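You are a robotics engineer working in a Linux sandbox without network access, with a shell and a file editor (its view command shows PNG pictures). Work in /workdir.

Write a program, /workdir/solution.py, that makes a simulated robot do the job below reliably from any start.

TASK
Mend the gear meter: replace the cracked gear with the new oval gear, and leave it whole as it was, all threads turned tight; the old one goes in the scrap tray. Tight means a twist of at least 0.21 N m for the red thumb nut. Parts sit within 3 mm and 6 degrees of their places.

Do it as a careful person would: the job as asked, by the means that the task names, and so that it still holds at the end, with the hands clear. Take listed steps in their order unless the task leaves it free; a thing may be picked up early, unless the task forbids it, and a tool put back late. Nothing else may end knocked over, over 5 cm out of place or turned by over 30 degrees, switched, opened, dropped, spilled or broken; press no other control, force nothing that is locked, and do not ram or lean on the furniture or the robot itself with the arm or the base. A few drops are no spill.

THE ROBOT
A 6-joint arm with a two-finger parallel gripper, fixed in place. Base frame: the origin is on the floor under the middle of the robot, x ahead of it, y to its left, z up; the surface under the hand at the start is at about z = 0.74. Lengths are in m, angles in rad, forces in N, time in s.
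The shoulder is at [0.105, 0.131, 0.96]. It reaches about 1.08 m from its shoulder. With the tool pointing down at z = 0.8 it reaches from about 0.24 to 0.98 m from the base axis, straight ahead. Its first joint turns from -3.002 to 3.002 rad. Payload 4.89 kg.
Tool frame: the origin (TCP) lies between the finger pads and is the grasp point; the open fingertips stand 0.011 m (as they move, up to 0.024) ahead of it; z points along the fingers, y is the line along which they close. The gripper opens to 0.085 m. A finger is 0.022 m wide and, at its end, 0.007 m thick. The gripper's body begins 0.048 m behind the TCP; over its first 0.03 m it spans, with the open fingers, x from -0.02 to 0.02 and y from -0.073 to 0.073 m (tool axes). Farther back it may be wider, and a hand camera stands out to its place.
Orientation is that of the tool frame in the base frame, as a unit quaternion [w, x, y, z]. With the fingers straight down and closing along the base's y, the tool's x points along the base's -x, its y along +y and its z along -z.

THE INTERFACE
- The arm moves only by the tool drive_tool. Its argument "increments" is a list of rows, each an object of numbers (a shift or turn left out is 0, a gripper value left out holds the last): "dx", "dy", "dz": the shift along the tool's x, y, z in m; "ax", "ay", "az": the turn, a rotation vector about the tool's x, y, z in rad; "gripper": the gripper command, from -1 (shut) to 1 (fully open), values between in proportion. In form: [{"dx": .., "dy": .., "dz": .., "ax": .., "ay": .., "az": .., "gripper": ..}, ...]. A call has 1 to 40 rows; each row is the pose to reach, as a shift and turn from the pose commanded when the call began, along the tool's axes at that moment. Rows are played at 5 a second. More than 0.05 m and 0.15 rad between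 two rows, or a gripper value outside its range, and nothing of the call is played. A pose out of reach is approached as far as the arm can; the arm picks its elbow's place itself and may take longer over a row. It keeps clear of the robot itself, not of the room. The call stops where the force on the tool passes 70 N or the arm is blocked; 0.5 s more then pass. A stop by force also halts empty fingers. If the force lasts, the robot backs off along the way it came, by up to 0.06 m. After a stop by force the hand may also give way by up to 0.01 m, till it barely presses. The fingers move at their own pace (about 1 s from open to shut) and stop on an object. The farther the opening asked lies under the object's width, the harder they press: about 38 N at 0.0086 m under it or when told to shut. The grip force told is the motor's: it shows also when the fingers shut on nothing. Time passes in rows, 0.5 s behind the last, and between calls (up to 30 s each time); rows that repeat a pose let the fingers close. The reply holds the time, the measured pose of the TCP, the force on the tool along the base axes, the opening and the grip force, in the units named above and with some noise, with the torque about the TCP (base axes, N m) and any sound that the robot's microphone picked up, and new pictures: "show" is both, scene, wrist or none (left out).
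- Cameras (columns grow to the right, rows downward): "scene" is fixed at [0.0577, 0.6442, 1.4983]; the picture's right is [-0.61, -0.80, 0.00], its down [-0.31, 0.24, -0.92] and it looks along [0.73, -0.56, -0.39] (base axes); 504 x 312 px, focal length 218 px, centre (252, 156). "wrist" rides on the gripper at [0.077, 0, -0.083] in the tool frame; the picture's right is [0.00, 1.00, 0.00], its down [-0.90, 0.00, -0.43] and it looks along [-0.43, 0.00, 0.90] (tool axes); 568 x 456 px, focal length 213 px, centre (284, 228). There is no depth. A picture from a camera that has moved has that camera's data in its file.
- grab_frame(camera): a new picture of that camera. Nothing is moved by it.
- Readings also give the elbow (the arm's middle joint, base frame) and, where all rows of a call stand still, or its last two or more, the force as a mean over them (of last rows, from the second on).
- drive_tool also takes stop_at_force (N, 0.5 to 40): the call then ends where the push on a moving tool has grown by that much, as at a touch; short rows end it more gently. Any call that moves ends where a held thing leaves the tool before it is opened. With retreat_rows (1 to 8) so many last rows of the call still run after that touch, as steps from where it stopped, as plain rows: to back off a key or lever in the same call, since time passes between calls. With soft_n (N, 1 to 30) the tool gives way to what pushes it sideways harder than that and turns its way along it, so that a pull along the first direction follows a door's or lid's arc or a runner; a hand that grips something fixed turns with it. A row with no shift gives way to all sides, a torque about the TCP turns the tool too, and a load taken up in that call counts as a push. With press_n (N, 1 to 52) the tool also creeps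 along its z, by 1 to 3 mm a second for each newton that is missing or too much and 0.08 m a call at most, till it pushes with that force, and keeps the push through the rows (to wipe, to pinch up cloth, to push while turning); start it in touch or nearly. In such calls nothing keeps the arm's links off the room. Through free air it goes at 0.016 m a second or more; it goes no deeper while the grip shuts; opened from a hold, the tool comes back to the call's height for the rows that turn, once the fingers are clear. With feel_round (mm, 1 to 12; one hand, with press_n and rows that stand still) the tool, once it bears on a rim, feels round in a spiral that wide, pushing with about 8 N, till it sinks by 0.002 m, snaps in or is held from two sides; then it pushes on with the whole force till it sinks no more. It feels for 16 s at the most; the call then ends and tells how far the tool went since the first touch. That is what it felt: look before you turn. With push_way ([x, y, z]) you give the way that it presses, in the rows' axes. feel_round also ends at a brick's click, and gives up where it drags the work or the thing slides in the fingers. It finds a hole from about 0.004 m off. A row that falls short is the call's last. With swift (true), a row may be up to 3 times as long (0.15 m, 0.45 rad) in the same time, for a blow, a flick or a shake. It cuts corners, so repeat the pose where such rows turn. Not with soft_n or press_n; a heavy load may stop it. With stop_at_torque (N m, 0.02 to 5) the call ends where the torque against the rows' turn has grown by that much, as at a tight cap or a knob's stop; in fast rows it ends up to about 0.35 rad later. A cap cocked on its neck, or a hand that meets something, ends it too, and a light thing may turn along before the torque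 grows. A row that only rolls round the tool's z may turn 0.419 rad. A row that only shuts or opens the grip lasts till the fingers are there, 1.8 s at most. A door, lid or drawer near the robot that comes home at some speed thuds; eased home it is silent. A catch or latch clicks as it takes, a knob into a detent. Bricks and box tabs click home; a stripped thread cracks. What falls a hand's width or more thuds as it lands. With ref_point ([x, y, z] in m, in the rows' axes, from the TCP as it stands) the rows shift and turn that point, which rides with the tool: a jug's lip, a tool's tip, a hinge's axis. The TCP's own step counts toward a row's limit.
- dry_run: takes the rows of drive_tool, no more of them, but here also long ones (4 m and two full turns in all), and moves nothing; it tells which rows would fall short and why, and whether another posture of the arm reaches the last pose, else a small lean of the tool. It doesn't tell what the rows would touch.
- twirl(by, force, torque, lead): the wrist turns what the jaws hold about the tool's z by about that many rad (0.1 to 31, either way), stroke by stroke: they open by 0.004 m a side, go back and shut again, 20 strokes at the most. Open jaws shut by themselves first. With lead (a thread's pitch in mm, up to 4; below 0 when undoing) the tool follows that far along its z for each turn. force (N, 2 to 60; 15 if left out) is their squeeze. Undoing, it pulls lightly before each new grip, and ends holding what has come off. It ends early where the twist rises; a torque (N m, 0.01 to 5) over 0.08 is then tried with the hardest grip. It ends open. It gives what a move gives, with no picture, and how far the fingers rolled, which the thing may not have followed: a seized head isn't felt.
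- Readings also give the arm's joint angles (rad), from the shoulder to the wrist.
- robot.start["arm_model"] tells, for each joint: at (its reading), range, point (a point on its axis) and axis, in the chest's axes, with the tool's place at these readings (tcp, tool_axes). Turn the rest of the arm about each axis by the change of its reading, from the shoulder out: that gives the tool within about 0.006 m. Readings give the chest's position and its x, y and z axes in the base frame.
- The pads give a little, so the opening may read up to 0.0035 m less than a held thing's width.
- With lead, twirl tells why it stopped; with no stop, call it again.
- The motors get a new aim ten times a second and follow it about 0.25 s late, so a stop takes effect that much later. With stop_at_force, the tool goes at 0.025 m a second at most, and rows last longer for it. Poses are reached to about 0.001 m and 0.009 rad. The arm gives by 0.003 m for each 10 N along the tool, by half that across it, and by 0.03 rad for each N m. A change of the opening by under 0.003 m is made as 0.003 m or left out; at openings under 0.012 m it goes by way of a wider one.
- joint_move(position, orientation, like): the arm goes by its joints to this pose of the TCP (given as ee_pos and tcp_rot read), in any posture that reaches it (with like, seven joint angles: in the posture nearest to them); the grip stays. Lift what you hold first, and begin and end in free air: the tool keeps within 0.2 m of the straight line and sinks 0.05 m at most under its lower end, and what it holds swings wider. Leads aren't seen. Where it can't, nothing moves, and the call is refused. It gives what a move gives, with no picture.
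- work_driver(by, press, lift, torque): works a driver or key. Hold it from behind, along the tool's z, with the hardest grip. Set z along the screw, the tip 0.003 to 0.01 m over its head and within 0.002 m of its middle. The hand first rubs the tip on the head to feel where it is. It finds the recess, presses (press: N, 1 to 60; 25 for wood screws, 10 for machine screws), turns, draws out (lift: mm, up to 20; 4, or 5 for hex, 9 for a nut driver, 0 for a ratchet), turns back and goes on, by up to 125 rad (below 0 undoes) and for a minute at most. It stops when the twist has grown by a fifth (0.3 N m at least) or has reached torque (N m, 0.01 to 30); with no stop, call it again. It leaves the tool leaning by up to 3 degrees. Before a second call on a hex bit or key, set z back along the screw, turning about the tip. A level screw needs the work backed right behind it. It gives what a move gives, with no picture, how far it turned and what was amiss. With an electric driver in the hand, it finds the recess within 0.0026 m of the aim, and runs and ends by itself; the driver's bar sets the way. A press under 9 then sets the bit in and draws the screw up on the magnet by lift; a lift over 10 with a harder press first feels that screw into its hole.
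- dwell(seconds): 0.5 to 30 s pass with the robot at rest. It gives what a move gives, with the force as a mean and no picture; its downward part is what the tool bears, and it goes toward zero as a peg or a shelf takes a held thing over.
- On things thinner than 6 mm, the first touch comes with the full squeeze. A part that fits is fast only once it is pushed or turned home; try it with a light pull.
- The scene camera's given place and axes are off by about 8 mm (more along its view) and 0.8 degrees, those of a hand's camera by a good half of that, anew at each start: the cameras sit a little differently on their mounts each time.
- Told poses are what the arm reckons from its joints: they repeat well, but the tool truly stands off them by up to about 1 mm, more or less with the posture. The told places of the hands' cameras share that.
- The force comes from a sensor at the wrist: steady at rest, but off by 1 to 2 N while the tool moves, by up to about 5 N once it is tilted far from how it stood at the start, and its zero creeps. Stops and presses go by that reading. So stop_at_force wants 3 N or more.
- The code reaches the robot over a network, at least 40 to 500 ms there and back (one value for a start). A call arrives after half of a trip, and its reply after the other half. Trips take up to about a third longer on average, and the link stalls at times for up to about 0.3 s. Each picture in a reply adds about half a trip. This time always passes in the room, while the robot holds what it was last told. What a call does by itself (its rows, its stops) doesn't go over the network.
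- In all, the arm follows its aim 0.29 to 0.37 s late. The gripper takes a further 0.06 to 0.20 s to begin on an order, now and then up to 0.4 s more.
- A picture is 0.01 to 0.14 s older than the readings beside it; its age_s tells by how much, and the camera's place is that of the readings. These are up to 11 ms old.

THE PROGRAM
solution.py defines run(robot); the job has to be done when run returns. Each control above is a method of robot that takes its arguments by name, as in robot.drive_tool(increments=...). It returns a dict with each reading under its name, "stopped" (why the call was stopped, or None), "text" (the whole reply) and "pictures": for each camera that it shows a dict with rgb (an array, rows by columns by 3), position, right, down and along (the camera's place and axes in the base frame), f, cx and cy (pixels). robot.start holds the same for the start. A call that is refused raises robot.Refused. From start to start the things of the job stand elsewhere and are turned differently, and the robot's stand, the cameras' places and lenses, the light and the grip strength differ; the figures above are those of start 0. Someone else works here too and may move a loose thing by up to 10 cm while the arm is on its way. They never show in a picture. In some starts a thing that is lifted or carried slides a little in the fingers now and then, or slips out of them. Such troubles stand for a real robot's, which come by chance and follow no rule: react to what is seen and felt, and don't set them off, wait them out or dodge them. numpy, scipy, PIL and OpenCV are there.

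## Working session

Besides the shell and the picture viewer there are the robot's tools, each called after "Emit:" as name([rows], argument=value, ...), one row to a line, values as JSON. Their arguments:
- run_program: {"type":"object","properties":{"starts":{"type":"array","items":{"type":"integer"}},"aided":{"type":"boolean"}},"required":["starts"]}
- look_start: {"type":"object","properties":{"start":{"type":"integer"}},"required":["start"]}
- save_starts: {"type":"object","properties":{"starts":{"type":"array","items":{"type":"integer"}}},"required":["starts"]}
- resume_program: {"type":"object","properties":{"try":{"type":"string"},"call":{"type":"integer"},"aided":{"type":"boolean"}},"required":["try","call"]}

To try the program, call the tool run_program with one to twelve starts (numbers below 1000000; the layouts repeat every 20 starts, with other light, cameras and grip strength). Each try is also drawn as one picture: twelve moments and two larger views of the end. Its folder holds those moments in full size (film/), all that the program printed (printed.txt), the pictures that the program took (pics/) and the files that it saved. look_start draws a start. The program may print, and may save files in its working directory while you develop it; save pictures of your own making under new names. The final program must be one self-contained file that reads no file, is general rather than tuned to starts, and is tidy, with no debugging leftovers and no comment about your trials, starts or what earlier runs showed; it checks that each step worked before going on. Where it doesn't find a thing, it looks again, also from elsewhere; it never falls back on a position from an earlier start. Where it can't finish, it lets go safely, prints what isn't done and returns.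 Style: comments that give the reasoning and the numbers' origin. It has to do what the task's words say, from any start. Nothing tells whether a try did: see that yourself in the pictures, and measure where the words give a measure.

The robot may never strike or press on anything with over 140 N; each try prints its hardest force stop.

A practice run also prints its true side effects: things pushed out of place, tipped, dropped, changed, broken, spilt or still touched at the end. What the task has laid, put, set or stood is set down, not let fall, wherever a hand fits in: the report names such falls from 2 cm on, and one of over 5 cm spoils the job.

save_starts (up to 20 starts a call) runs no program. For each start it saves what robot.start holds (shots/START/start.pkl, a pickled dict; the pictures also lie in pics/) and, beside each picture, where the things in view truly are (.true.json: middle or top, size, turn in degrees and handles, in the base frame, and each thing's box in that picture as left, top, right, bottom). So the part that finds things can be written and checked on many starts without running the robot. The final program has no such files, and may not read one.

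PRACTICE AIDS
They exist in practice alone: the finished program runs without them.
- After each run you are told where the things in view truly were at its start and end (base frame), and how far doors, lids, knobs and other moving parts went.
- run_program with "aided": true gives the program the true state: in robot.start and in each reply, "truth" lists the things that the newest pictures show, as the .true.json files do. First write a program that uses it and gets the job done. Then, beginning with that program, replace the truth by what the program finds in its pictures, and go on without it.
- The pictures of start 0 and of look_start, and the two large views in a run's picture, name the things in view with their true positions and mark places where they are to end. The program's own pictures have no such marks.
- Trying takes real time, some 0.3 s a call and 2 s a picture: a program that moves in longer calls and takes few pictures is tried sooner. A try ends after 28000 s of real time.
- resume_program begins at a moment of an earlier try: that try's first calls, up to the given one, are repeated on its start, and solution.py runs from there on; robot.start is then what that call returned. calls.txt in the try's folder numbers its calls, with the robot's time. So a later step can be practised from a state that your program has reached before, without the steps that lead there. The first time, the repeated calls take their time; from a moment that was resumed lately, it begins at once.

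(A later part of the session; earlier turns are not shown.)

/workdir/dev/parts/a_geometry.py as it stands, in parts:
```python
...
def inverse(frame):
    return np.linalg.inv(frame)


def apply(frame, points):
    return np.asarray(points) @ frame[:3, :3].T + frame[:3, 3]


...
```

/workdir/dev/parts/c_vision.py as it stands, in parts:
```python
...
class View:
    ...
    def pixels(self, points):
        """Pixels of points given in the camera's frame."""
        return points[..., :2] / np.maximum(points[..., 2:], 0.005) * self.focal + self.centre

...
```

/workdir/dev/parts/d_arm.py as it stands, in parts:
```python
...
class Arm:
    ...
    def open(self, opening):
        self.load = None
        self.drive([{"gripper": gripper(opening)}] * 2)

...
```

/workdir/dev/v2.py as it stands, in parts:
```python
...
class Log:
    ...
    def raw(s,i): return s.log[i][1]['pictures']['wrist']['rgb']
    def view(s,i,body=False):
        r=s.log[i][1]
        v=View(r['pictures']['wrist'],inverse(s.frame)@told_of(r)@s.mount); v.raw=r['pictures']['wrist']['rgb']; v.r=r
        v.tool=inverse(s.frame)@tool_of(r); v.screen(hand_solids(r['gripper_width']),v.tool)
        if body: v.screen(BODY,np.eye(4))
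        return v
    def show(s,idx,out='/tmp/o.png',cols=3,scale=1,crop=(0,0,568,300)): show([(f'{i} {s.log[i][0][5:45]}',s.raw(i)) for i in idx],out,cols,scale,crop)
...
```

```bash
cd /workdir && cat dev/parts/c_vision*
```

```text
# ---------------------------------------------------------------- seeing

def balanced(rgb):
    """The picture scaled so that the grey bench reads about (1, 1, 1), whatever the light and the
    colour cast. The bench makes up the paler half of the rows above the fingers."""
    pixels = rgb[:len(rgb) * 11 // 20].reshape(-1, 3)
    paleness = pixels.min(1)
    return (rgb / (0.93 * np.median(pixels[paleness >= np.median(paleness)], axis=0))).astype(np.float32)


def colour_mask(rgb, colour):
    """Where a balanced picture has this colour."""
    r, g, b = cv2.split(rgb + 0.03)
    high, low = np.maximum(np.maximum(r, g), b), np.minimum(np.minimum(r, g), b)
    if colour == "white":
        return (high < 1.3 * low) & (g > 1.08 * cv2.blur(g, (41, 41)))
    return {"red": (r > 1.5 * g) & (r - g > 3 * np.abs(g - b)),  # by hue, since a sheen turns it pink
            "green": (g > 1.35 * r) & (g > 1.1 * b),
            "brown": (r > 1.15 * g) & (r < 1.9 * g) & (g > 1.2 * b),
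            "blue": b > 1.5 * r,
            "dark": (high < 0.6) & (high < 1.6 * low),
            "grey": (high < 1.3 * low) & (low > 0.3)}[colour]


def bearing_of_red(picture, height):
    """The direction from the base to the red things within reach on the bench, or None."""
    rows, columns = np.nonzero(colour_mask(balanced(picture["rgb"]), "red"))
    rays = np.c_[columns - picture["cx"], rows - picture["cy"], 0 * rows + picture["f"]]
    rays = rays @ np.array([picture["right"], picture["down"], picture["along"]])
    rays = rays[rays[:, 2] < 0]
    x, y, _ = (picture["position"] + rays * (height - picture["position"][2]) / rays[:, 2:]).T
    near = np.abs(np.hypot(x, y) - 0.7) < 0.3
    return np.median(np.arctan2(y, x)[near]) if near.sum() > 30 else None


class View:
    """One picture with its camera's pose, and per pixel the depth of known things that hide others."""

    DIRECTIONS = 8

    def __init__(self, picture, camera):
        self.camera, self.focal = camera, picture["f"]
        self.centre = np.array([picture["cx"], picture["cy"]]) - 0.5
        self.rgb = cv2.GaussianBlur(balanced(picture["rgb"]), (0, 0), 0.6)
        self.log = np.log(self.rgb + 0.3)  # an edge then counts the same in light and in shade
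        self.depth = np.full(self.rgb.shape[:2], np.inf, np.float32)
        self.depth[:4] = self.depth[-4:] = self.depth[:, :4] = self.depth[:, -4:] = 0
        self.masks, self.edge_maps = {}, None

    def pixels(self, points):
        """Pixels of points given in the camera's frame."""
        return points[..., :2] / np.maximum(points[..., 2:], 0.005) * self.focal + self.centre

    def cells(self, points):
        """Row and column of such points, and whether nothing known hides them."""
        pixel = np.rint(self.pixels(points)).astype(np.int32)
        cell = pixel[..., 1].clip(0, self.depth.shape[0] - 1), pixel[..., 0].clip(0, self.depth.shape[1] - 1)
        return cell, (points[..., 2] > 0.005) & (points[..., 2] < self.depth[cell] + 2 * MM)

    def screen(self, solids, frame):
        """Enters known solids, standing at this pose, as hiding what lies behind them."""
        to_camera = inverse(self.camera) @ frame
        back = inverse(to_camera)
        for solid in solids:
            (rows, columns), _ = self.cells(apply(to_camera, solid.corners))
            box = np.s_[rows.min():rows.max() + 1, columns.min():columns.max() + 1]
            row, column = np.mgrid[box]
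            rays = np.dstack([column - self.centre[0], row - self.centre[1], 0 * row + self.focal]) / self.focal
            self.depth[box] = np.minimum(self.depth[box], solid.entry(back[:3, 3], rays @ back[:3, :3].T))

    def mask(self, colour):
        if colour not in self.masks:
            self.masks[colour] = cv2.GaussianBlur(colour_mask(self.rgb, colour).astype(np.float32), (0, 0), 1.2)
        return self.masks[colour]

    def edges(self, shape, placed):
        """The visible edge samples of a shape placed in the camera's frame: points, pixels, normals."""
        points, tangents = shape.edges_seen_from(inverse(placed)[:3, 3])
        seen = self.cells(apply(placed, points))[1]
        points, tangents = points[seen], tangents[seen]
        pixels = self.pixels(apply(placed, points))
        along = self.pixels(apply(placed, points + 0.1 * MM * tangents)) - pixels
        along /= np.linalg.norm(along, axis=1, keepdims=True) + 1e-12
        return points, pixels, np.c_[along[:, 1], -along[:, 0]]

    def nearest_edge(self, pixels, normals, reach):
        """Along each normal: the offset of the best edge within about reach pixels, and its merit (0 to 1)."""
        end = math.ceil(2 * reach) + 1.5
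        steps = np.arange(-end, end + 0.1, 0.5)
        at = (pixels[:, None] + normals[:, None] * steps[:, None]).astype(np.float32)
        profile = cv2.remap(self.log, at[..., 0], at[..., 1], cv2.INTER_LINEAR, borderMode=cv2.BORDER_REPLICATE)
        slope = np.linalg.norm(profile[:, 2:] - profile[:, :-2], axis=2)
        before, peak, after, steps = slope[:, :-2], slope[:, 1:-1], slope[:, 2:], steps[2:-2]
        merit = ((peak >= before) & (peak > after)) * saturate(peak) * np.exp(-0.5 * (steps / reach) ** 2)
        best = np.arange(len(merit)), merit.argmax(1)
        bend = np.minimum(before[best] - 2 * peak[best] + after[best], -1e-6)
        return steps[best[1]] + 0.25 * np.clip((before[best] - after[best]) / bend, -1, 1), merit[best]

    def rough_edges(self, shape, poses):
        """For many poses at once: the summed edge strength near some 100 samples, and their number."""
        if self.edge_maps is None:
            soft = cv2.GaussianBlur(self.log, (0, 0), 0.8)
            dx, dy = (cv2.Sobel(soft, -1, *order, scale=1 / 8) for order in ((1, 0), (0, 1)))
            total, self.edge_maps = np.sqrt((dx ** 2 + dy ** 2).sum(2)) + 1e-6, []
            for angle in np.arange(self.DIRECTIONS) * math.pi / self.DIRECTIONS:
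                across = np.linalg.norm(dy * math.cos(angle) - dx * math.sin(angle), axis=2)
                strength = cv2.dilate(saturate(total) * (across / total) ** 8, np.ones((3, 3)))
                self.edge_maps.append(cv2.GaussianBlur(strength, (0, 0), 1.5))
            self.edge_maps = np.array(self.edge_maps)
        which = slice(None, None, max(1, len(shape.points) // 100) | 1)
        placed = (inverse(self.camera) @ poses).astype(np.float32)
        turn, shift = placed[:, :3, :3].transpose(0, 2, 1), placed[:, None, :3, 3]
        pose_of, sample = np.nonzero(shape.facing(-(shift @ placed[:, :3, :3])[:, 0], which))
        points = (shape.points[which].astype(np.float32) @ turn + shift)[pose_of, sample]
        along = (shape.tangents[which].astype(np.float32) @ turn)[pose_of, sample]
        along = along[:, :2] * points[:, 2:] - points[:, :2] * along[:, 2:]
        direction = np.rint(np.arctan2(along[:, 1], along[:, 0]) / math.pi * self.DIRECTIONS).astype(int)
        cell, seen = self.cells(points)
        strength = self.edge_maps[(direction % self.DIRECTIONS, *cell)]
        return np.array([np.bincount(pose_of, weights, len(poses)) for weights in (strength * seen, seen)])


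def saturate(slope):
    """A step of 6 % per pixel is clearly above the grain; stronger ones count little more."""
    return slope ** 2 / (slope ** 2 + 0.06 ** 2)


def fit(shape, views, place, spread, reaches=(4, 3, 2, 1.5, 1, 1)):
    """Draws a shape onto the pictures' edges. place(view, values) is its pose in that camera's
    frame; the values start at zero and are expected to be about as large as spread.
    Returns the values and the merit of every edge sample."""
    spread = np.array(spread, float)
    values, unit = np.zeros(len(spread)), np.eye(len(spread))
    for reach in reaches:
        rows = []
        for view in views:
            points, pixels, normals = view.edges(shape, place(view, values * spread))
            if len(points):
                moved = [view.pixels(apply(place(view, (values + 0.01 * u) * spread), points)) for u in unit]
                rates = ((np.array(moved) - pixels) * normals).sum(2).T / 0.01
                rows.append((rates, *view.nearest_edge(pixels, normals, reach)))
        if not rows:
            return values * spread, np.zeros(1)
        rates, offsets, merit = map(np.concatenate, zip(*rows))
        step = np.zeros(len(values))
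        for _ in range(5):
            weight = merit / (1 + ((offsets - rates @ step) / (0.5 * reach)) ** 2)
            step = np.linalg.solve(rates.T @ (rates * weight[:, None]) + unit, rates.T @ (weight * offsets) - values)
        values += step
    return values * spread, merit


def patches_at(kind, poses, which=slice(None)):
    return kind.patches[which] @ poses[:, :3, :3].transpose(0, 2, 1) + poses[:, None, :3, 3]


def colour_share(kind, views, poses, which=slice(None)):
    """For each pose, how much of the thing's visible patches has its colour."""
    points, coloured, count = patches_at(kind, poses, which), 0, 0
    for view in views:
        cell, seen = view.cells(apply(inverse(view.camera), points))
        coloured, count = coloured + (view.mask(kind.colour)[cell] * seen).sum(1), count + seen.sum(1)
    return coloured / np.maximum(count, 1)


def clear_of(obstacles, kind, poses):
    """For each pose, whether the thing stays out of these solids (each list of them with its pose)."""
    points, clear = patches_at(kind, poses), np.ones(len(poses), bool)
    for solids, placed in obstacles:
        near = np.flatnonzero(np.linalg.norm(poses[:, :2, 3] - placed[:2, 3], axis=1) < 0.1 + kind.size[0] / 2)
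        local = apply(inverse(placed), points[near])
        for solid in solids:
            clear[near] &= (solid.depth(local) < MM).all(1)
    return clear


def is_supported(kind, poses):
    """For each pose, whether the thing is on the meter, or on the bench or a flat thing lying there."""
    low = patches_at(kind, poses)[..., 2].min(1)
    return (low > -3 * MM) & ((low < 0.035) | over_meter(poses))


def over_meter(poses):
    return (np.abs(poses[:, :2, 3]) < (0.08, 0.05)).all(1)


class Sighting:
    """A thing's pose as fitted from a guess. spread tells how far it may be off, in shifts (m) and
    turns (rad) along the given axes (the frame's own if none) about the thing's middle."""

    def __init__(self, kind, views, guess, spread, axes=None):
        pivot = np.eye(4) if axes is None else axes.copy()
        pivot[:3, 3] = apply(guess, kind.middle)
        rest, inverses = inverse(pivot) @ guess, {view: inverse(view.camera) @ pivot for view in views}
        values, merit = fit(kind.shape, views, lambda view, six: inverses[view] @ twist(six) @ rest,
                            np.maximum(spread, 1e-6))
        self.pose = pivot @ twist(values) @ rest
        self.colour = colour_share(kind, views, self.pose[None])[0]
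        self.match = merit.sum() / (len(merit) + 10)  # so that a few samples can't make a match
        # Between look-alike poses, each edge that is there speaks for one and each missing against.
        self.evidence = (merit * min(1, self.colour / 0.7) - 0.35).sum()


FLAT = (5 * MM, 5 * MM, 0, 0, 0, 0.1)
LEVEL = (5 * MM, 5 * MM, 5 * MM, 0, 0, 0.1)
FREE = (5 * MM, 5 * MM, 5 * MM, 0.1, 0.1, 0.1)


def best_of(count, scores, poses, kind):
    """The indices of the best poses, but only one for each centimetre of place and each lie."""
    order = np.argsort(-scores)
    middles = poses[order, :3, :3] @ kind.middle + poses[order, :3, 3]
    cells = np.rint(np.c_[middles[:, :2] / 0.01, poses[order, 2, 2] * 1.4])
    return order[np.sort(np.unique(cells, axis=0, return_index=True)[1])[:count]]


def random_poses(kind, near, radius, tumbled, random, count=300000, lies=3000):
    """Poses on the bench or in a tray within radius of near. A part that has tumbled may also be
    on a side or upside down, or lean on something close to where it fell."""
    angles = np.c_[random.uniform(-math.pi, math.pi, lies), np.zeros((lies, 2))]
    leaning = (np.arange(lies) % 2 == 0) & tumbled
    if tumbled:
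        angles[:, 2] = random.choice([0, math.pi / 2, math.pi], lies)
        angles[leaning] = random.normal((yaw_of(near), 0, 0), (0.3, 0.3, 1.5), (leaning.sum(), 3))
    turns = Rotation.from_euler("ZYX", angles).as_matrix()
    lowest = (turns[:, 2] @ kind.shape.corners.T).min(1)
    drawn = random.integers(lies, size=count)
    leaning = leaning[drawn]
    poses = np.tile(np.eye(4, dtype=np.float32), (count, 1, 1))
    poses[:, :3, :3] = turns[drawn]
    poses[:, :2, 3] = near[:2, 3] + np.where(leaning[:, None], random.normal(0, radius / 4, (count, 2)),
                                            random.uniform(-radius, radius, (count, 2)))
    support = np.where(over_meter(poses) & tumbled, STUD_TOP * MM, np.where(leaning, 0.02, 0.004))
    poses[:, 2, 3] = random.uniform(0, support) - lowest[drawn]
    return poses


def search(kind, views, near, radius, tumbled=False, possible=lambda poses: True):
    """The possible pose that fits best: random poses are sifted by colour, the best of them climb on
    a rough edge score, and the few winners are fitted exactly. None if the colour isn't there."""
    random = np.random.default_rng(0)
    poses = random_poses(kind, near, radius, tumbled, random)
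    poses = poses[colour_share(kind, views, poses, slice(2)) > 0.6][:60000]
    if not len(poses):
        return None

    def score(poses):
        strength, count = np.concatenate([sum(view.rough_edges(kind.shape, batch) for view in views)
                                          for batch in np.array_split(poses, len(poses) // 4000 + 1)], axis=1)
        return strength / (count + 25 * len(views)) * colour_share(kind, views, poses) * possible(poses)

    scores = score(poses)
    levers = np.sqrt(kind.size @ kind.size - kind.size ** 2) / 2  # a turn moves the edges as far as a shift
    scale = MM / np.r_[1, 1, 1, levers] * (1, 1, tumbled, tumbled, tumbled, 1)
    for keep, step in ((400, 8), (300, 6), (200, 5), (100, 4), (60, 3), (40, 3), (30, 2), (20, 1.5), (12, 1)):
        kept = best_of(keep, scores, poses, kind)
        trials = np.repeat(poses[kept], 40, axis=0)
        jitter = random.normal(size=(len(trials), 6)) * scale * step * (random.random((len(trials), 6)) < 0.6)
        middles = trials[:, :3, :3] @ kind.middle + trials[:, :3, 3] + jitter[:, :3]
        trials[:, :3, :3] = trials[:, :3, :3] @ Rotation.from_rotvec(jitter[:, 3:]).as_matrix()
        trials[:, :3, 3] = middles - trials[:, :3, :3] @ kind.middle
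        poses, scores = np.r_[poses[kept], trials], np.r_[scores[kept], score(trials)]

    def best_fit(guesses):
        return max((Sighting(kind, views, guess, FREE if tumbled else FLAT) for guess in guesses),
                   key=lambda sighting: (np.all(possible(sighting.pose[None])), sighting.evidence))

    best = best_fit(poses[best_of(8, scores, poses, kind)].astype(float))
    # Turned end for end or over, most parts look nearly the same: let the details decide.
    twins = [pose(yaw=yaw) for yaw in (0, math.pi)]
    twins += [pose(z=kind.height, roll=math.pi) @ twin for twin in twins if tumbled]
    best = best_fit(best.pose @ twin for twin in twins)
    return best if np.all(possible(best.pose[None])) else None


def fit_camera(views, facing):
    """The camera's mounting error (six values) and the meter's shift and turn (three) that suit all
    pictures, and the worst picture's match. Each picture is first searched alone, since the error
    can shift it by more than the distance between two edges."""
    spread = np.array([5 * MM] * 3 + [0.01] * 3 + [8 * MM, 8 * MM, 0.03])
    alone = [(view, seen.pose) for view in views if (seen := search(METER, [view], np.eye(4), 0.03))]

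    def place(view, values):
        return inverse(view.camera @ twist(values[:6])) @ pose(*values[6:8], 0, values[8]) @ facing

    def misfit(values):
        offsets = [view.pixels(apply(place(view, values * spread), METER.patches))
                   - view.pixels(apply(inverse(view.camera) @ pose(*seen[:3, 3], wrap(yaw_of(seen), math.pi))
                                       @ facing, METER.patches)) for view, seen in alone]
        return np.r_[np.ravel(offsets) / 2, values]

    start = least_squares(misfit, np.zeros(9), loss="soft_l1").x * spread
    values = start + fit(METER.shape, views, lambda view, more: place(view, start + more), spread,
                         (4, 3, 3, 2, 2, 1.5, 1, 1, 1))[0]
    return values, min(view.nearest_edge(*view.edges(METER.shape, place(view, values))[1:], 1)[1].mean()
                       for view in views)


def bare_bench(view, xs, ys):
    """Which cells of this grid on the bench are in view, grey and free of edges."""
    soft = cv2.GaussianBlur(view.log, (0, 0), 1.2)
    slope = np.sqrt(sum((cv2.Sobel(soft, -1, *order, scale=1 / 8) ** 2).sum(2) for order in ((1, 0), (0, 1))))
    bare = colour_mask(np.exp(soft) - 0.3, "grey") & (slope < 0.04)
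    cell, seen = view.cells(apply(inverse(view.camera), np.dstack([xs, ys, 0 * xs])))
    return cv2.erode(bare.astype(np.uint8), np.ones((3, 3)))[cell] * seen
```

```bash
cd /workdir && cat dev/parts/a_geo* dev/parts/b_mod*
```

```text
"""Mends the gear meter: opens it, scraps the cracked gear, fits the new one and closes it again.

Everything is located by fitting edge models of the parts to the wrist camera's pictures. The meter
itself serves as the target on which that camera is calibrated, and as the frame for all moves.
Each step is checked by sight or touch; a part that gets away is looked for, turned upright and
taken again.
"""

import math
from contextlib import suppress

import cv2
import numpy as np
from scipy.optimize import least_squares
from scipy.spatial.transform import Rotation

MM = 0.001


# ---------------------------------------------------------------- poses (4 x 4 matrices)

def pose(x=0.0, y=0.0, z=0.0, yaw=0.0, pitch=0.0, roll=0.0):
    result = np.eye(4)
    result[:3, :3] = Rotation.from_euler("ZYX", [yaw, pitch, roll]).as_matrix()
    result[:3, 3] = x, y, z
    return result


def twist(six):
    """The pose for a shift (first three) and a rotation vector (last three)."""
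    result = np.eye(4)
    result[:3, :3] = cv2.Rodrigues(np.array(six[3:], float))[0]
    result[:3, 3] = six[:3]
    return result


def untwist(frame):
    return np.r_[frame[:3, 3], Rotation.from_matrix(frame[:3, :3]).as_rotvec()]


def inverse(frame):
    return np.linalg.inv(frame)


def apply(frame, points):
    return np.asarray(points) @ frame[:3, :3].T + frame[:3, 3]


def yaw_of(frame):
    return math.atan2(frame[1, 0], frame[0, 0])


def wrap(angle, period=2 * math.pi):
    return (angle + period / 2) % period - period / 2


# ---------------------------------------------------------------- shapes (made in mm)

def oval(length, width, x=0.0, y=0.0, corners=24):
    angle = np.arange(corners) * 2 * math.pi / corners
    return np.c_[x + length / 2 * np.cos(angle), y + width / 2 * np.sin(angle)]


def disc(diameter, x=0.0, y=0.0):
    return oval(diameter, diameter, x, y, 24 if diameter > 20 else 12)


def rectangle(length, width, x=0.0, y=0.0, radius=0.0):
    points = []
    for quarter, (sx, sy) in enumerate(((1, 1), (-1, 1), (-1, -1), (1, -1))):
        for step in (range(4) if radius else (0,)):
            angle = (quarter + step / 3) * math.pi / 2
            points.append((x + sx * (length / 2 - radius) + radius * math.cos(angle),
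                           y + sy * (width / 2 - radius) + radius * math.sin(angle)))
    return np.array(points)


class Prism:
    """A convex outline (anticlockwise), drawn out between two heights."""

    def __init__(self, outline, low, high):
        self.outline, self.low, self.high = outline * MM, low * MM, high * MM
        side = np.roll(self.outline, -1, 0) - self.outline
        side /= np.linalg.norm(side, axis=1, keepdims=True)
        self.normals = np.r_[np.c_[side[:, 1], -side[:, 0], 0 * side[:, 0]], [[0, 0, 1], [0, 0, -1]]]
        self.offsets = np.r_[(self.normals[:-2, :2] * self.outline).sum(1), self.high, -self.low]
        self.corners = np.array([(*p, z) for z in (self.low, self.high) for p in self.outline])

    def depth(self, points):
        """How far each point lies inside; below zero, about its distance outside."""
        return (self.offsets - points @ self.normals.T).min(-1)

    def entry(self, eye, rays):
        """The multiple of each ray at which it enters (0.3 mm deep, so no graze), or infinity."""
        room = self.offsets - 0.3 * MM - self.normals @ eye
        rate = rays @ self.normals.T
        cut = room / np.where(np.abs(rate) < 1e-9, 1e-9, rate)
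        enter = np.where(rate <= -1e-9, cut, 0).max(-1)
        return np.where(enter < np.where(rate > -1e-9, cut, np.inf).min(-1), enter, np.inf)


class Shape:
    """Solids, and flat marks (outline, height, +1 or -1 for the way they face) such as holes.
    Screens are solids that only hide. All edges are sampled every 2 mm or closer."""

    def __init__(self, solids, marks=(), screens=()):
        self.solids = [Prism(*solid) for solid in solids]
        self.screens = self.solids + [Prism(*solid) for solid in screens]
        self.corners = np.concatenate([solid.corners for solid in self.solids])
        up, edges = np.array([0.0, 0.0, 1.0]), []
        for solid in self.solids:
            count = len(solid.outline)
            low, high = solid.corners[:count], solid.corners[count:]
            for i in range(count):
                side, before = solid.normals[i], solid.normals[(i - 1) % count]
                edges += [(high[i], high[(i + 1) % count], up, side, True),
                          (low[i], low[(i + 1) % count], -up, side, True),
                          (low[i], high[i], side, before, side @ before < 0.5)]
        for outline, height, facing in marks:
            ring = np.c_[outline, np.full(len(outline), height)] * MM
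            edges += [(a, b, facing * up, facing * up, True) for a, b in zip(ring, np.roll(ring, -1, 0))]
        samples = []
        for a, b, *faces in edges:
            length = np.linalg.norm(b - a)
            count = math.ceil(length / (2 * MM))
            samples += [(a + (b - a) * (i + 0.5) / count, (b - a) / length, *faces) for i in range(count)]
        self.points, self.tangents, self.face_a, self.face_b, self.sharp = map(np.array, zip(*samples))

    def facing(self, eyes, which=slice(None)):
        """Which samples show from each eye: creases that face it, and outlines of round sides."""
        points, a, b = self.points[which], self.face_a[which], self.face_b[which]
        front_a, front_b = eyes @ a.T > (points * a).sum(1), eyes @ b.T > (points * b).sum(1)
        return np.where(self.sharp[which], front_a | front_b, front_a ^ front_b)

    def edges_seen_from(self, eye):
        seen = np.flatnonzero(self.facing(eye))
        for solid in self.screens:
            seen = seen[solid.entry(eye, self.points[seen] - eye) >= 1]
        return self.points[seen], self.tangents[seen]


# ---------------------------------------------------------------- the meter and its parts
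# Sizes are the meter's own, in mm. A part's origin is the middle of its underside. The meter's
# frame stands on the bench: x along the studs, y toward the back, z up.

STUD_X, STUD_TOP = 45, 85
SHAFT_X, SHAFT_TOP, POCKET_FLOOR, POCKET_TOP = 15.5, 47, 26, 42


def holes(diameter, x, height, facing):
    return [(disc(diameter, side * x), height, facing) for side in (-1, 1)]


def tray(length, width, height, wall=4):
    return ([(rectangle(length, width), 0, wall)]
            + [(rectangle(length, wall, 0, side * (width - wall) / 2), 0, height) for side in (-1, 1)]
            + [(rectangle(wall, width, side * (length - wall) / 2), 0, height) for side in (-1, 1)])


class Kind:
    """What a thing looks like and where it can be held. Patches are points inside it that show its
    colour. A grip is a point between two faces, the axis across them and their distance; the axis
    "round" stands for any diameter."""

    def __init__(self, shape, colour, patches, grips=(), plate=False):
        self.shape, self.colour, self.patches = shape, colour, np.array(patches, float) * MM
        self.grips = [(np.array(point) * MM, axis, width * MM) for point, axis, width in grips]
        self.plate, self.size = plate, np.ptp(shape.corners, axis=0)
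        self.height = self.size[2]
        self.middle = np.array([0, 0, self.height / 2])


def spread_over(xs, ys, z):
    return [(x, y, z) for x in xs for y in ys]


def gear(colour):
    shape = Shape([(oval(37.4, 23), 0, 16), (disc(12.8), 16, 31)], [(disc(5.6), 31, 1), (disc(5.6), 0, -1)])
    return Kind(shape, colour, spread_over((10, -10), (3, -3), 10) + [(4.5, 0, 27), (-4.5, 0, 27)],
                [((0, 0, 25), "round", 12.8), ((0, 0, 8), "y", 22.5)])


def flat_plate(length, width, height, marks, colour):
    grips = [((x, 0, height / 2), "y", width) for x in (0, 30, -30)]
    grips += [((x, side * (width / 2 - 6), height / 2), "z", height) for x in (0, 30, -30) for side in (1, -1)]
    return Kind(Shape([(rectangle(length, width, radius=5), 0, height)], marks), colour,
                spread_over((0, -25, 25, -48, 48), (19, -19), height / 2), grips, plate=True)


NUT = Kind(Shape([(disc(27.6), 5.7, 14.4), (disc(16), 0, 5.7)], [(disc(8), 14.4, 1), (disc(8), 0, -1)]),
           "red", spread_over((7, -7), (7, -7), 10), [((0, 0, 10), "round", 27.5)])
NEW_GEAR, OLD_GEAR, ROTOR = gear("white"), gear("brown"), gear("blue")
SEALING = flat_plate(114, 56, 8, holes(9, STUD_X, 8, 1) + holes(14, SHAFT_X, 8, 1)
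                     + holes(9, STUD_X, 0, -1) + holes(14, SHAFT_X, 0, -1), "green")
COVER = flat_plate(110, 52, 14, holes(9, STUD_X, 14, 1) + holes(9, STUD_X, 0, -1) + holes(14, SHAFT_X, 0, -1),
                   "grey")
COUNTER = Kind(Shape([(rectangle(110, 29.5, radius=5), 0, 6), (rectangle(39, 43), 0, 20)],
                     [(rectangle(32.5, 18.5, 0, 3), 20, 1)] + holes(9, STUD_X, 6, 1) + holes(9, STUD_X, 0, -1)),
               "dark", spread_over((35, -35, 50, -50), (9, -9), 3),
               [((0, 0, 10), "y", 44), ((38, 0, 3), "y", 30), ((-38, 0, 3), "y", 30),
                ((0, 15, 10), "z", 20), ((0, -15, 10), "z", 20)], plate=True)
SCRAP_TRAY = Kind(Shape(tray(120, 90, 22)), "red", spread_over((45, -45, 0), (30, -30), 3))
SPARES_TRAY = Kind(Shape(tray(110, 84, 11)), "green", spread_over((42, -42, 0), (28, -28), 3))

BASE_PLATE = (rectangle(170, 96), 0, 6.5)
HOUSING = (rectangle(110, 52), 0, 42)
PIPES = (rectangle(26, 92), 0, 36)
STUDS = [(disc(8, side * STUD_X), 0, STUD_TOP) for side in (-1, 1)]
BODY = [Prism(*solid) for solid in (BASE_PLATE, HOUSING, PIPES, *STUDS)]
METER = Kind(Shape([(disc(27.6, side * STUD_X), 75.7, 84.4) for side in (-1, 1)]
                   + [(rectangle(110, 52, radius=5), 50, 64), (rectangle(110, 29.5, radius=5), 64, 70),
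                      (rectangle(39, 43), 64, 84), BASE_PLATE],
                   holes(7.5, STUD_X, 84.4, 1) + [(rectangle(32.5, 18.5, 0, 3), 84, 1)],
                   [(rectangle(114, 56), 42, 50), HOUSING, PIPES]),
             "red", spread_over((52, 38, -38, -52), (7, -7), 82))


# ---------------------------------------------------------------- the hand

def tip_reach(opening):
    """How far the fingertips stand ahead of the TCP: they swing on links 57 mm long."""
    return 0.0106 + math.sqrt(0.057 ** 2 - (opening / 2 - 0.005) ** 2) - math.sqrt(0.057 ** 2 - 0.0375 ** 2)


def hand_solids(opening):
    """Pads, their links and the palm in the tool's frame, a little oversize."""
    half, tip = opening / MM / 2 - 1, tip_reach(opening) / MM + 1
    return ([Prism(rectangle(width, thick, 0, side * (half + gap + thick / 2)), -90, tip - back)
             for side in (-1, 1) for width, thick, gap, back in ((24, 10, 0, 0), (24, 16, 0, 10), (40, 50, 4, 36))]
            + [Prism(rectangle(60, 100), -120, -46)])


def hand_points(opening):
    """Points on the skin of the fingers, their links, the palm and the camera, in the tool's frame."""
    half, tip = opening / MM / 2, tip_reach(opening) / MM
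    fingers = [(x, side * (half + out), tip - back) for side in (-1, 1) for x in np.linspace(-11, 11, 5)
               for out, back in ((0, 0), (7, 0), (0, 6), (0, 12), (10, 12), (0, 24), (14, 24), (22, 38))]
    palm = [(x, y * (half + 31), z) for x in (-20, 0, 20) for y in np.linspace(-1, 1, 9) for z in (-48, -65)]
    wrist = [(*point, z) for point in oval(84, 84, corners=16) for z in (-85, -120)]
    camera = [(x, y, z) for x, z in ((55, -66), (75, -66), (98, -76)) for y in (-25, 0, 25)]
    return np.array(fingers + palm + wrist + camera) * MM


def hand(x, y, z, heading=0.0, tilt=0.0, lean=0.0):
    """The tool pointing down, closing along y, its camera toward -x; then tilted about the closing
    line (above zero the camera sinks), leant across that line, and turned."""
    return pose(x, y, z, heading, roll=lean) @ pose(pitch=math.pi - tilt)


def heading_of(tool):
    return math.atan2(-tool[0, 1], tool[1, 1])
```

```bash
cd /workdir && cat dev/parts/d_arm*; cat dev/v2.py; ls runs/025_start510; tail -60 runs/025_start510/out.txt
```

```text
# ---------------------------------------------------------------- the arm

class Trouble(Exception):
    """A step didn't work; it may after another look."""


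class OutOfReach(Trouble):
    """The arm stopped short of its goal."""


class Failure(Exception):
    """The job can't be finished."""


def gripper(opening):
    return float(np.clip(opening / 0.085 * 2 - 1, -1, 1))


class Arm:
    """Moves and pictures in a work frame. Every move starts from the measured pose, so no error adds up."""

    def __init__(self, robot):
        self.robot, self.reply = robot, robot.start
        self.frame = np.eye(4)  # the work frame in the base frame
        self.mount = np.eye(4)  # the true camera in the frame of the told one
        self.load = None  # the width of what is held

    @property
    def tool(self):
        w, x, y, z = self.reply["tcp_rot"]
        return inverse(self.frame) @ twist(np.r_[self.reply["ee_pos"], Rotation.from_quat([x, y, z, w]).as_rotvec()])

    @property
    def opening(self):
        return self.reply["gripper_width"]

    def drive(self, rows, **options):
        """Plays rows and tells whether something stopped them."""
        self.reply = self.robot.drive_tool(increments=rows, **options)
        if self.load and self.opening < self.load - 4 * MM:
            self.load = None
            raise Trouble("it left the fingers")
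        return bool(self.reply["stopped"])

    def wrist_angle(self, tool):
        """The tool's heading in the base frame, and the one that has the last joint in mid range:
        pointing away from the base, less 0.28 rad for the shoulder's offset."""
        in_base = self.frame @ tool
        middle = math.atan2(in_base[1, 3], in_base[0, 3]) - 0.28
        return middle + wrap(heading_of(in_base) - middle), middle

    def radius(self, points):
        """How far these points are from the base's axis."""
        return np.linalg.norm(apply(self.frame, points)[..., :2], axis=-1)

    def can_reach(self, tool):
        """Whether the last joint stays in its range, and the wrist (0.2 m back) off the robot's body."""
        heading, middle = self.wrist_angle(tool)
        return abs(heading - middle) < 2.7 and self.radius(apply(tool, (0, 0, -0.2))) > 0.31

    def rows_to(self, goal, step):
        """Rows along the straight line to goal; a turn goes the way that avoids the wrist's stop."""
        start = self.tool
        swing = self.wrist_angle(goal)[0] - self.wrist_angle(start)[0]
        rest = untwist(inverse(start) @ pose(yaw=-swing) @ goal)[3:]
        shift = goal[:3, 3] - start[:3, 3]
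        count = math.ceil(max(np.linalg.norm(shift) / step, (abs(swing) + np.linalg.norm(rest)) / 0.14, 1))
        waypoints = []
        for share in np.arange(1, count + 1) / count:
            waypoint = pose(yaw=swing * share) @ start @ twist(np.r_[0, 0, 0, rest * share])
            waypoint[:3, 3] = start[:3, 3] + shift * share
            waypoints.append(waypoint)
        return self.rows_through(waypoints)

    def rows_through(self, waypoints):
        back = inverse(self.tool)
        return [dict(zip(("dx", "dy", "dz", "ax", "ay", "az"), untwist(back @ waypoint).tolist()))
                for waypoint in waypoints]

    def miss(self, goal):
        """Distance and angle from the tool to goal."""
        off = untwist(inverse(self.tool) @ goal)
        return np.linalg.norm(off[:3]), np.linalg.norm(off[3:])

    def move(self, goal, opening=None, within=0.005):
        """Goes through free air. The miss of a move, up to 1 mm, is taken out by one more if it matters."""
        for _ in range(3):
            while True:
                rows = self.rows_to(goal, 0.04)
                if opening is not None:
                    rows[0]["gripper"] = gripper(opening)
                played = rows[:21]  # less than a half turn, which a rotation vector could not tell apart
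                before = self.miss(goal)
                if self.drive(played + played[-1:]):
                    raise Trouble("the arm met something")
                if len(played) == len(rows) or np.allclose(before, self.miss(goal), atol=0.01):
                    break
            distance, angle = self.miss(goal)
            if distance < within and angle < 15 * within:
                return
        if distance > 0.005 or angle > 0.06:
            raise OutOfReach("the arm doesn't reach there")

    def feel(self, goal, force):
        """Goes slowly toward goal and tells whether it met that force on the way."""
        step = max(2 * MM, self.miss(goal)[0] / 30)
        rows = self.rows_to(goal, step)
        return self.drive(rows + rows[-1:], stop_at_force=force)

    def travel(self, goal, height=0.125, opening=None, within=0.005):
        """Up to at least height (by default the fingertips clear the studs by 15 mm), over, and down."""
        here = self.tool
        if here[2, 3] < height - 0.005:
            self.move(pose(z=height - here[2, 3]) @ here)
        if goal[2, 3] < height - 0.005:
            self.move(pose(z=height - goal[2, 3]) @ goal, opening)
        self.move(goal, opening, within)

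    def open(self, opening):
        self.load = None
        self.drive([{"gripper": gripper(opening)}] * 2)

    def close_on(self, width):
        """Grips with full force, and checks by the opening that it holds what it should."""
        self.drive([{"gripper": -1}] * 2)
        if abs(self.opening - width) > 3.5 * MM:
            raise Trouble(f"the fingers closed to {self.opening / MM:.0f} mm, not {width / MM:.0f} mm")
        self.load = self.opening

    def twist_reading(self, rows):
        """The torque about the vertical, taken at rest after these rows."""
        self.drive(rows + rows[-1:] * 3)
        return self.reply["torque"][2]

    def look(self):
        """A picture; the row that stands still makes sure that it is newer than the last move."""
        self.drive([{}], show="wrist")
        picture = self.reply["pictures"]["wrist"]
        axes = np.c_[picture["right"], picture["down"], picture["along"]]
        told = twist(np.r_[picture["position"], Rotation.from_matrix(axes).as_rotvec()])
        view = View(picture, inverse(self.frame) @ told @ self.mount)
        view.screen(hand_solids(self.opening), self.tool)
        return view

    def look_from(self, x, y, z, heading=0.0):
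        """A picture with the camera (0.077 m beside and 0.083 m above the TCP) at or near this place."""
        with suppress(OutOfReach):
            self.travel(pose(x, y, z, heading) @ hand(0.077, 0, -0.083), opening=0.085)
        return self.look()
import sys,pickle,time
for f in ('a_geometry','b_models','c_vision','d_arm','e_job'): exec(compile(open(f'/workdir/dev/parts/{f}.py').read(),f,'exec'))
sys.path.insert(0,'/workdir/dev'); from showlog import show
np.set_printoptions(suppress=True,linewidth=160,precision=2)
def tool_of(r):
    q=r['tcp_rot']; T=np.eye(4); T[:3,:3]=Rotation.from_quat([q[1],q[2],q[3],q[0]]).as_matrix(); T[:3,3]=r['ee_pos']; return T
def told_of(r):
    p=r['pictures']['wrist']; T=np.eye(4); T[:3,:3]=Rotation.from_matrix(np.c_[p['right'],p['down'],p['along']]).as_matrix(); T[:3,3]=p['position']; return T
class Log:
    def __init__(s,d):
        s.__dict__.update(pickle.load(open(f'/workdir/runs/{d}/log2.pkl','rb')))
    def raw(s,i): return s.log[i][1]['pictures']['wrist']['rgb']
    def view(s,i,body=False):
        r=s.log[i][1]
        v=View(r['pictures']['wrist'],inverse(s.frame)@told_of(r)@s.mount); v.raw=r['pictures']['wrist']['rgb']; v.r=r
        v.tool=inverse(s.frame)@tool_of(r); v.screen(hand_solids(r['gripper_width']),v.tool)
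        if body: v.screen(BODY,np.eye(4))
        return v
    def show(s,idx,out='/tmp/o.png',cols=3,scale=1,crop=(0,0,568,300)): show([(f'{i} {s.log[i][0][5:45]}',s.raw(i)) for i in idx],out,cols,scale,crop)
def draw(v,kind,T,scale=3,pad=15):
    pts,px,n=v.edges(kind.shape,inverse(v.camera)@T)
    if not len(px): return np.zeros((9,9,3),np.uint8)
    lo=np.maximum(px.min(0).astype(int)-pad,0); hi=px.max(0).astype(int)+pad
    im=cv2.resize(np.ascontiguousarray(v.raw[lo[1]:hi[1],lo[0]:hi[0]]).astype(np.uint8),None,fx=scale,fy=scale,interpolation=cv2.INTER_CUBIC)
    for p in px: cv2.circle(im,tuple(np.round((p-lo+0.5)*scale-0.5).astype(int).tolist()),1,(0,255,255),-1)
    return im
def fmt(T,kind):
    return f"{(apply(T,kind.middle)*1000).round(1).tolist()} yaw {math.degrees(yaw_of(T)):.1f} tilt {math.degrees(math.acos(np.clip(T[2,2],-1,1))):.0f}"
calls.txt
film
film.png
log2.pkl
out.txt
pics
printed.txt
solution.py
trace.txt
    2 search red 1  [-98.3, 777.5, 42.4] yaw 18.6 tilt 0 m0.67 c0.97 e0.149
    4 search red 1  [-99.3, 776.2, 43.6] yaw 18.6 tilt 0 m0.67 c1.00 e0.144
    20 cal [-6.0, 3.5, 5.3, 2.5, 9.0, -1.4, 4.6, 2.8, 3.1] 0.67 [ 769.8 -159.5]
    24 search red 3  [142.5, 3.3, 12.5] yaw 92.3 tilt 0 m0.60 c1.00 e0.101
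    24 search green 3  [-206.1, 49.7, 5.8] yaw -0.2 tilt 0 m0.59 c1.00 e0.123
    24 search white 3  [18.7, 96.5, 19.4] yaw 126.8 tilt 0 m0.64 c0.87 e0.103
done: find the meter
    67 laid left nut True [-36.3, -205.5, 7.2] yaw -0.0 tilt 0
done: unscrew the left nut
    104 laid right nut True [33.7, -206.6, 7.2] yaw 0.0 tilt 0
done: unscrew the right nut
    114 INJECT counter head
counter head: it left the fingers; looking again
    117 LOST counter head [-26.9, -25.4, 109.0] yaw -0.0 tilt 0
    127 search dark 4 T [-92.4, -143.3, 9.2] yaw 156.9 tilt 179 m0.61 c1.00 e0.107
    135 search dark 4 T [-92.2, -142.6, 9.1] yaw -23.0 tilt 178 m0.61 c1.00 e0.133
    148 laid counter head False [200.2, -229.7, 9.9] yaw -0.6 tilt 180
    159 search dark 4 T [200.2, -228.6, 8.9] yaw 179.5 tilt 177 m0.60 c1.00 e0.132
    184 search dark 4 T [156.5, -228.6, 8.8] yaw 179.9 tilt 1 m0.70 c1.00 e0.161
    188 search dark 2  [156.7, -228.7, 11.2] yaw -179.9 tilt 0 m0.68 c1.00 e0.168
    200 laid counter head True [-136.3, -125.6, 10.0] yaw -179.9 tilt 0
done: take off the counter head
    211 INJECT bearing cover
bearing cover: it left the fingers; looking again
    214 LOST bearing cover [27.0, -25.3, 106.5] yaw -0.2 tilt 0
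    224 search grey 4 T [62.7, -134.2, 7.4] yaw -164.7 tilt 178 m0.76 c1.00 e0.225
    232 search grey 4 T [62.9, -134.5, 8.4] yaw -164.9 tilt 178 m0.77 c1.00 e0.234
    245 laid bearing cover False [213.8, -241.5, 9.4] yaw 0.3 tilt 180
    256 search grey 4 T [214.0, -241.7, 8.3] yaw -179.7 tilt 177 m0.76 c1.00 e0.224
    280 search grey 4 T [183.0, -241.8, 9.3] yaw 179.9 tilt 4 m0.76 c1.00 e0.164
    291 laid bearing cover True [133.8, -127.9, 7.0] yaw 179.6 tilt 0
done: take off the bearing cover
    307 laid sealing plate True [130.4, -225.4, 4.0] yaw -0.1 tilt 0
done: take off the sealing plate
    316 search red 2  [142.8, 3.7, 14.4] yaw 92.4 tilt 0 m0.60 c1.00 e0.099
    324 INJECT cracked gear
cracked gear: it left the fingers; looking again
    327 LOST cracked gear [-0.3, 0.7, 114.7] yaw -8.0 tilt 0
    331 search red 2  [142.8, 3.8, 14.1] yaw 92.4 tilt 0 m0.62 c1.00 e0.105
    335 UNSEATED cracked gear [-0.7, -1.0, 0.2, 0.0, 0.0, -26.2] m0.36 c1.00
    343 search brown 4 T [-6.8, -5.1, 53.9] yaw -8.4 tilt 168 m0.53 c0.98 e0.045
    349 search brown 3 T [-5.6, -7.2, 59.4] yaw -175.0 tilt 52 m0.54 c0.93 e0.068
    357 search brown 4 T [-3.5, -4.0, 56.7] yaw 179.6 tilt 24 m0.50 c0.99 e0.047
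    367 search brown 5 T [-3.2, -5.4, 55.3] yaw -32.5 tilt 156 m0.56 c0.87 e0.033
    375 search brown 4 T [-4.3, -3.2, 61.1] yaw -16.2 tilt 31 m0.47 c0.96 e0.043
Stopped, because the cracked gear isn't to be found. Not done: put the cracked gear in the scrap tray; fit the new gear; put back the sealing plate; put back the bearing cover; put back the counter head; screw on the left nut; screw on the right nut.
END 376 982.4
```

```bash
cd /workdir && grep -n PIC runs/025_start510/trace.txt | tail -32 | cut -c1-150; cat > /tmp/a.py <<'E'
exec(open('/workdir/dev/v2.py').read())
L=Log('025_start510')
print(len(L.log))
n=len(L.log)
idx=list(range(n-28,n))
L.show(idx[:12],'/tmp/o.png',cols=3,crop=(120,0,450,300))
E
python3 /tmp/a.py
```

```text
276:276 768 look<look_from<views_of<look_at [320.6, -311.7, 187.7] h0 t0 F[0.3, -0.1, -0.7] w85.2  PIC65
278:278 771 look<look_from<views_of<look_at [310.9, -191.5, 186.7] h0 t0 F[-0.1, -0.2, -0.3] w85.2  PIC66
280:280 774 look<look_from<views_of<look_at [250.9, -242.6, 157.1] h0 t0 F[1.1, 0.3, -0.1] w85.2  PIC67
283:283 783 look<take<pick_up<bring [183.4, -241.2, 45.1] h-0 t0 F[0.2, -0.6, 0.5] w64.4  PIC68
294:294 806 look<look_from<choose_spot<spot_for [50.3, -113.3, 257.2] h90 t0 F[-0.2, -0.2, -0.5] w85.2  PIC69
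311:311 842 look<look_from<identify_gears<run [67.6, 0.4, 117.3] h0 t0 F[0.0, 0.2, -0.4] w84.8  PIC70
314:314 847 look<look_from<views_of<look_at [219.4, 3.0, 127.6] h-0 t0 F[-0.1, 0.6, -0.1] w84.8  PIC71
316:316 850 look<look_from<views_of<look_at [149.6, -16.3, 126.9] h-0 t0 F[-0.1, 0.3, -0.6] w84.8  PIC72
329:329 887 look<look_from<views_of<look_at [220.0, 3.7, 126.3] h0 t0 F[-0.1, 0.0, -0.6] w85.2  PIC73
331:331 890 look<look_from<views_of<look_at [150.0, -16.3, 127.4] h-0 t0 F[0.0, 0.1, -0.5] w85.2  PIC74
333:333 895 look<look_from<views_of<look_at [62.0, -0.3, 127.1] h-0 t0 F[-0.1, -0.2, -0.9] w85.2  PIC75
335:335 898 look<look_from<views_of<look_at [-9.1, -19.8, 126.9] h-0 t0 F[-0.2, -0.5, -0.4] w85.2  PIC76
337:337 900 look<look_from<views_of<look_at [-17.6, -59.6, 186.9] h0 t0 F[0.7, 0.3, -0.6] w85.2  PIC77
339:339 903 look<look_from<views_of<look_at [91.5, -70.9, 186.6] h-0 t0 F[0.0, 0.4, -0.5] w85.2  PIC78
341:341 906 look<look_from<views_of<look_at [80.8, 50.6, 186.9] h-0 t0 F[-0.4, -0.2, -1.3] w85.2  PIC79
343:343 909 look<look_from<views_of<look_at [22.0, -0.1, 156.6] h-0 t0 F[0.5, 0.1, -0.6] w85.2  PIC80
345:345 916 look<look_from<views_of<find [49.9, -112.9, 257.1] h90 t0 F[-0.2, 0.6, -0.4] w85.2  PIC81
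347:347 920 look<look_from<views_of<find [-199.9, 57.2, 256.9] h90 t0 F[0.9, 0.5, -0.4] w85.2  PIC82
349:349 924 look<look_from<views_of<find [120.3, 57.4, 256.9] h90 t0 F[0.6, 0.7, 0.0] w85.2  PIC83
351:351 930 look<look_from<views_of<look_at [-8.1, -67.6, 186.6] h0 t1 F[0.7, 0.0, -0.1] w85.2  PIC84
353:353 933 look<look_from<views_of<look_at [101.0, -77.6, 186.5] h-0 t0 F[1.1, -0.1, -1.1] w85.2  PIC85
355:355 936 look<look_from<views_of<look_at [91.4, 42.8, 187.8] h0 t0 F[-0.3, 0.4, -0.8] w85.2  PIC86
357:357 939 look<look_from<views_of<look_at [31.1, -6.9, 157.3] h0 t0 F[0.4, 0.0, 0.3] w85.2  PIC87
359:359 946 look<look_from<views_of<find [49.8, -112.7, 256.9] h90 t0 F[-0.1, 0.7, -0.8] w85.2  PIC88
361:361 950 look<look_from<views_of<find [-200.3, 56.1, 255.4] h90 t0 F[0.8, 0.4, -0.2] w85.2  PIC89
363:363 954 look<look_from<views_of<find [119.8, 57.9, 257.2] h90 t0 F[0.7, 0.8, -0.6] w85.2  PIC90
365:365 959 look<look_from<views_of<find [-203.2, -180.0, 256.7] h-0 t0 F[0.7, 0.1, -0.1] w85.2  PIC91
367:367 964 look<look_from<views_of<find [227.2, -177.4, 257.6] h0 t0 F[0.4, 0.9, 0.2] w85.2  PIC92
369:369 969 look<look_from<views_of<look_at [-6.6, -65.5, 187.1] h0 t0 F[0.1, 0.1, -0.7] w85.2  PIC93
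371:371 972 look<look_from<views_of<look_at [103.8, -76.0, 186.9] h-0 t0 F[0.5, 0.3, -0.4] w85.2  PIC94
373:373 975 look<look_from<views_of<look_at [93.6, 43.5, 187.3] h-0 t0 F[0.0, 0.2, -0.9] w85.2  PIC95
375:375 978 look<look_from<views_of<look_at [34.1, -4.8, 156.7] h0 t0 F[0.2, -0.3, -0.3] w85.2  PIC96
97
```

```bash
cd /workdir && cat > /tmp/a.py <<'E'
exec(open('/workdir/dev/v2.py').read())
L=Log('025_start510')
items=[]
for i in (75,76,77,78,79,80):
    v=L.view(i)
    p=v.pixels(apply(inverse(v.camera),np.array([0,0,0.05]))).astype(int)
    im=v.raw[max(p[1]-50,0):p[1]+50,max(p[0]-60,0):p[0]+60]
    items.append(cv2.resize(np.ascontiguousarray(im).astype(np.uint8),(480,400),interpolation=cv2.INTER_CUBIC))
from PIL import Image
Image.fromarray(np.vstack([np.hstack(items[:3]),np.hstack(items[3:])])).save('/tmp/o.png')
E
python3 /tmp/a.py
```

```text
(no output)
```

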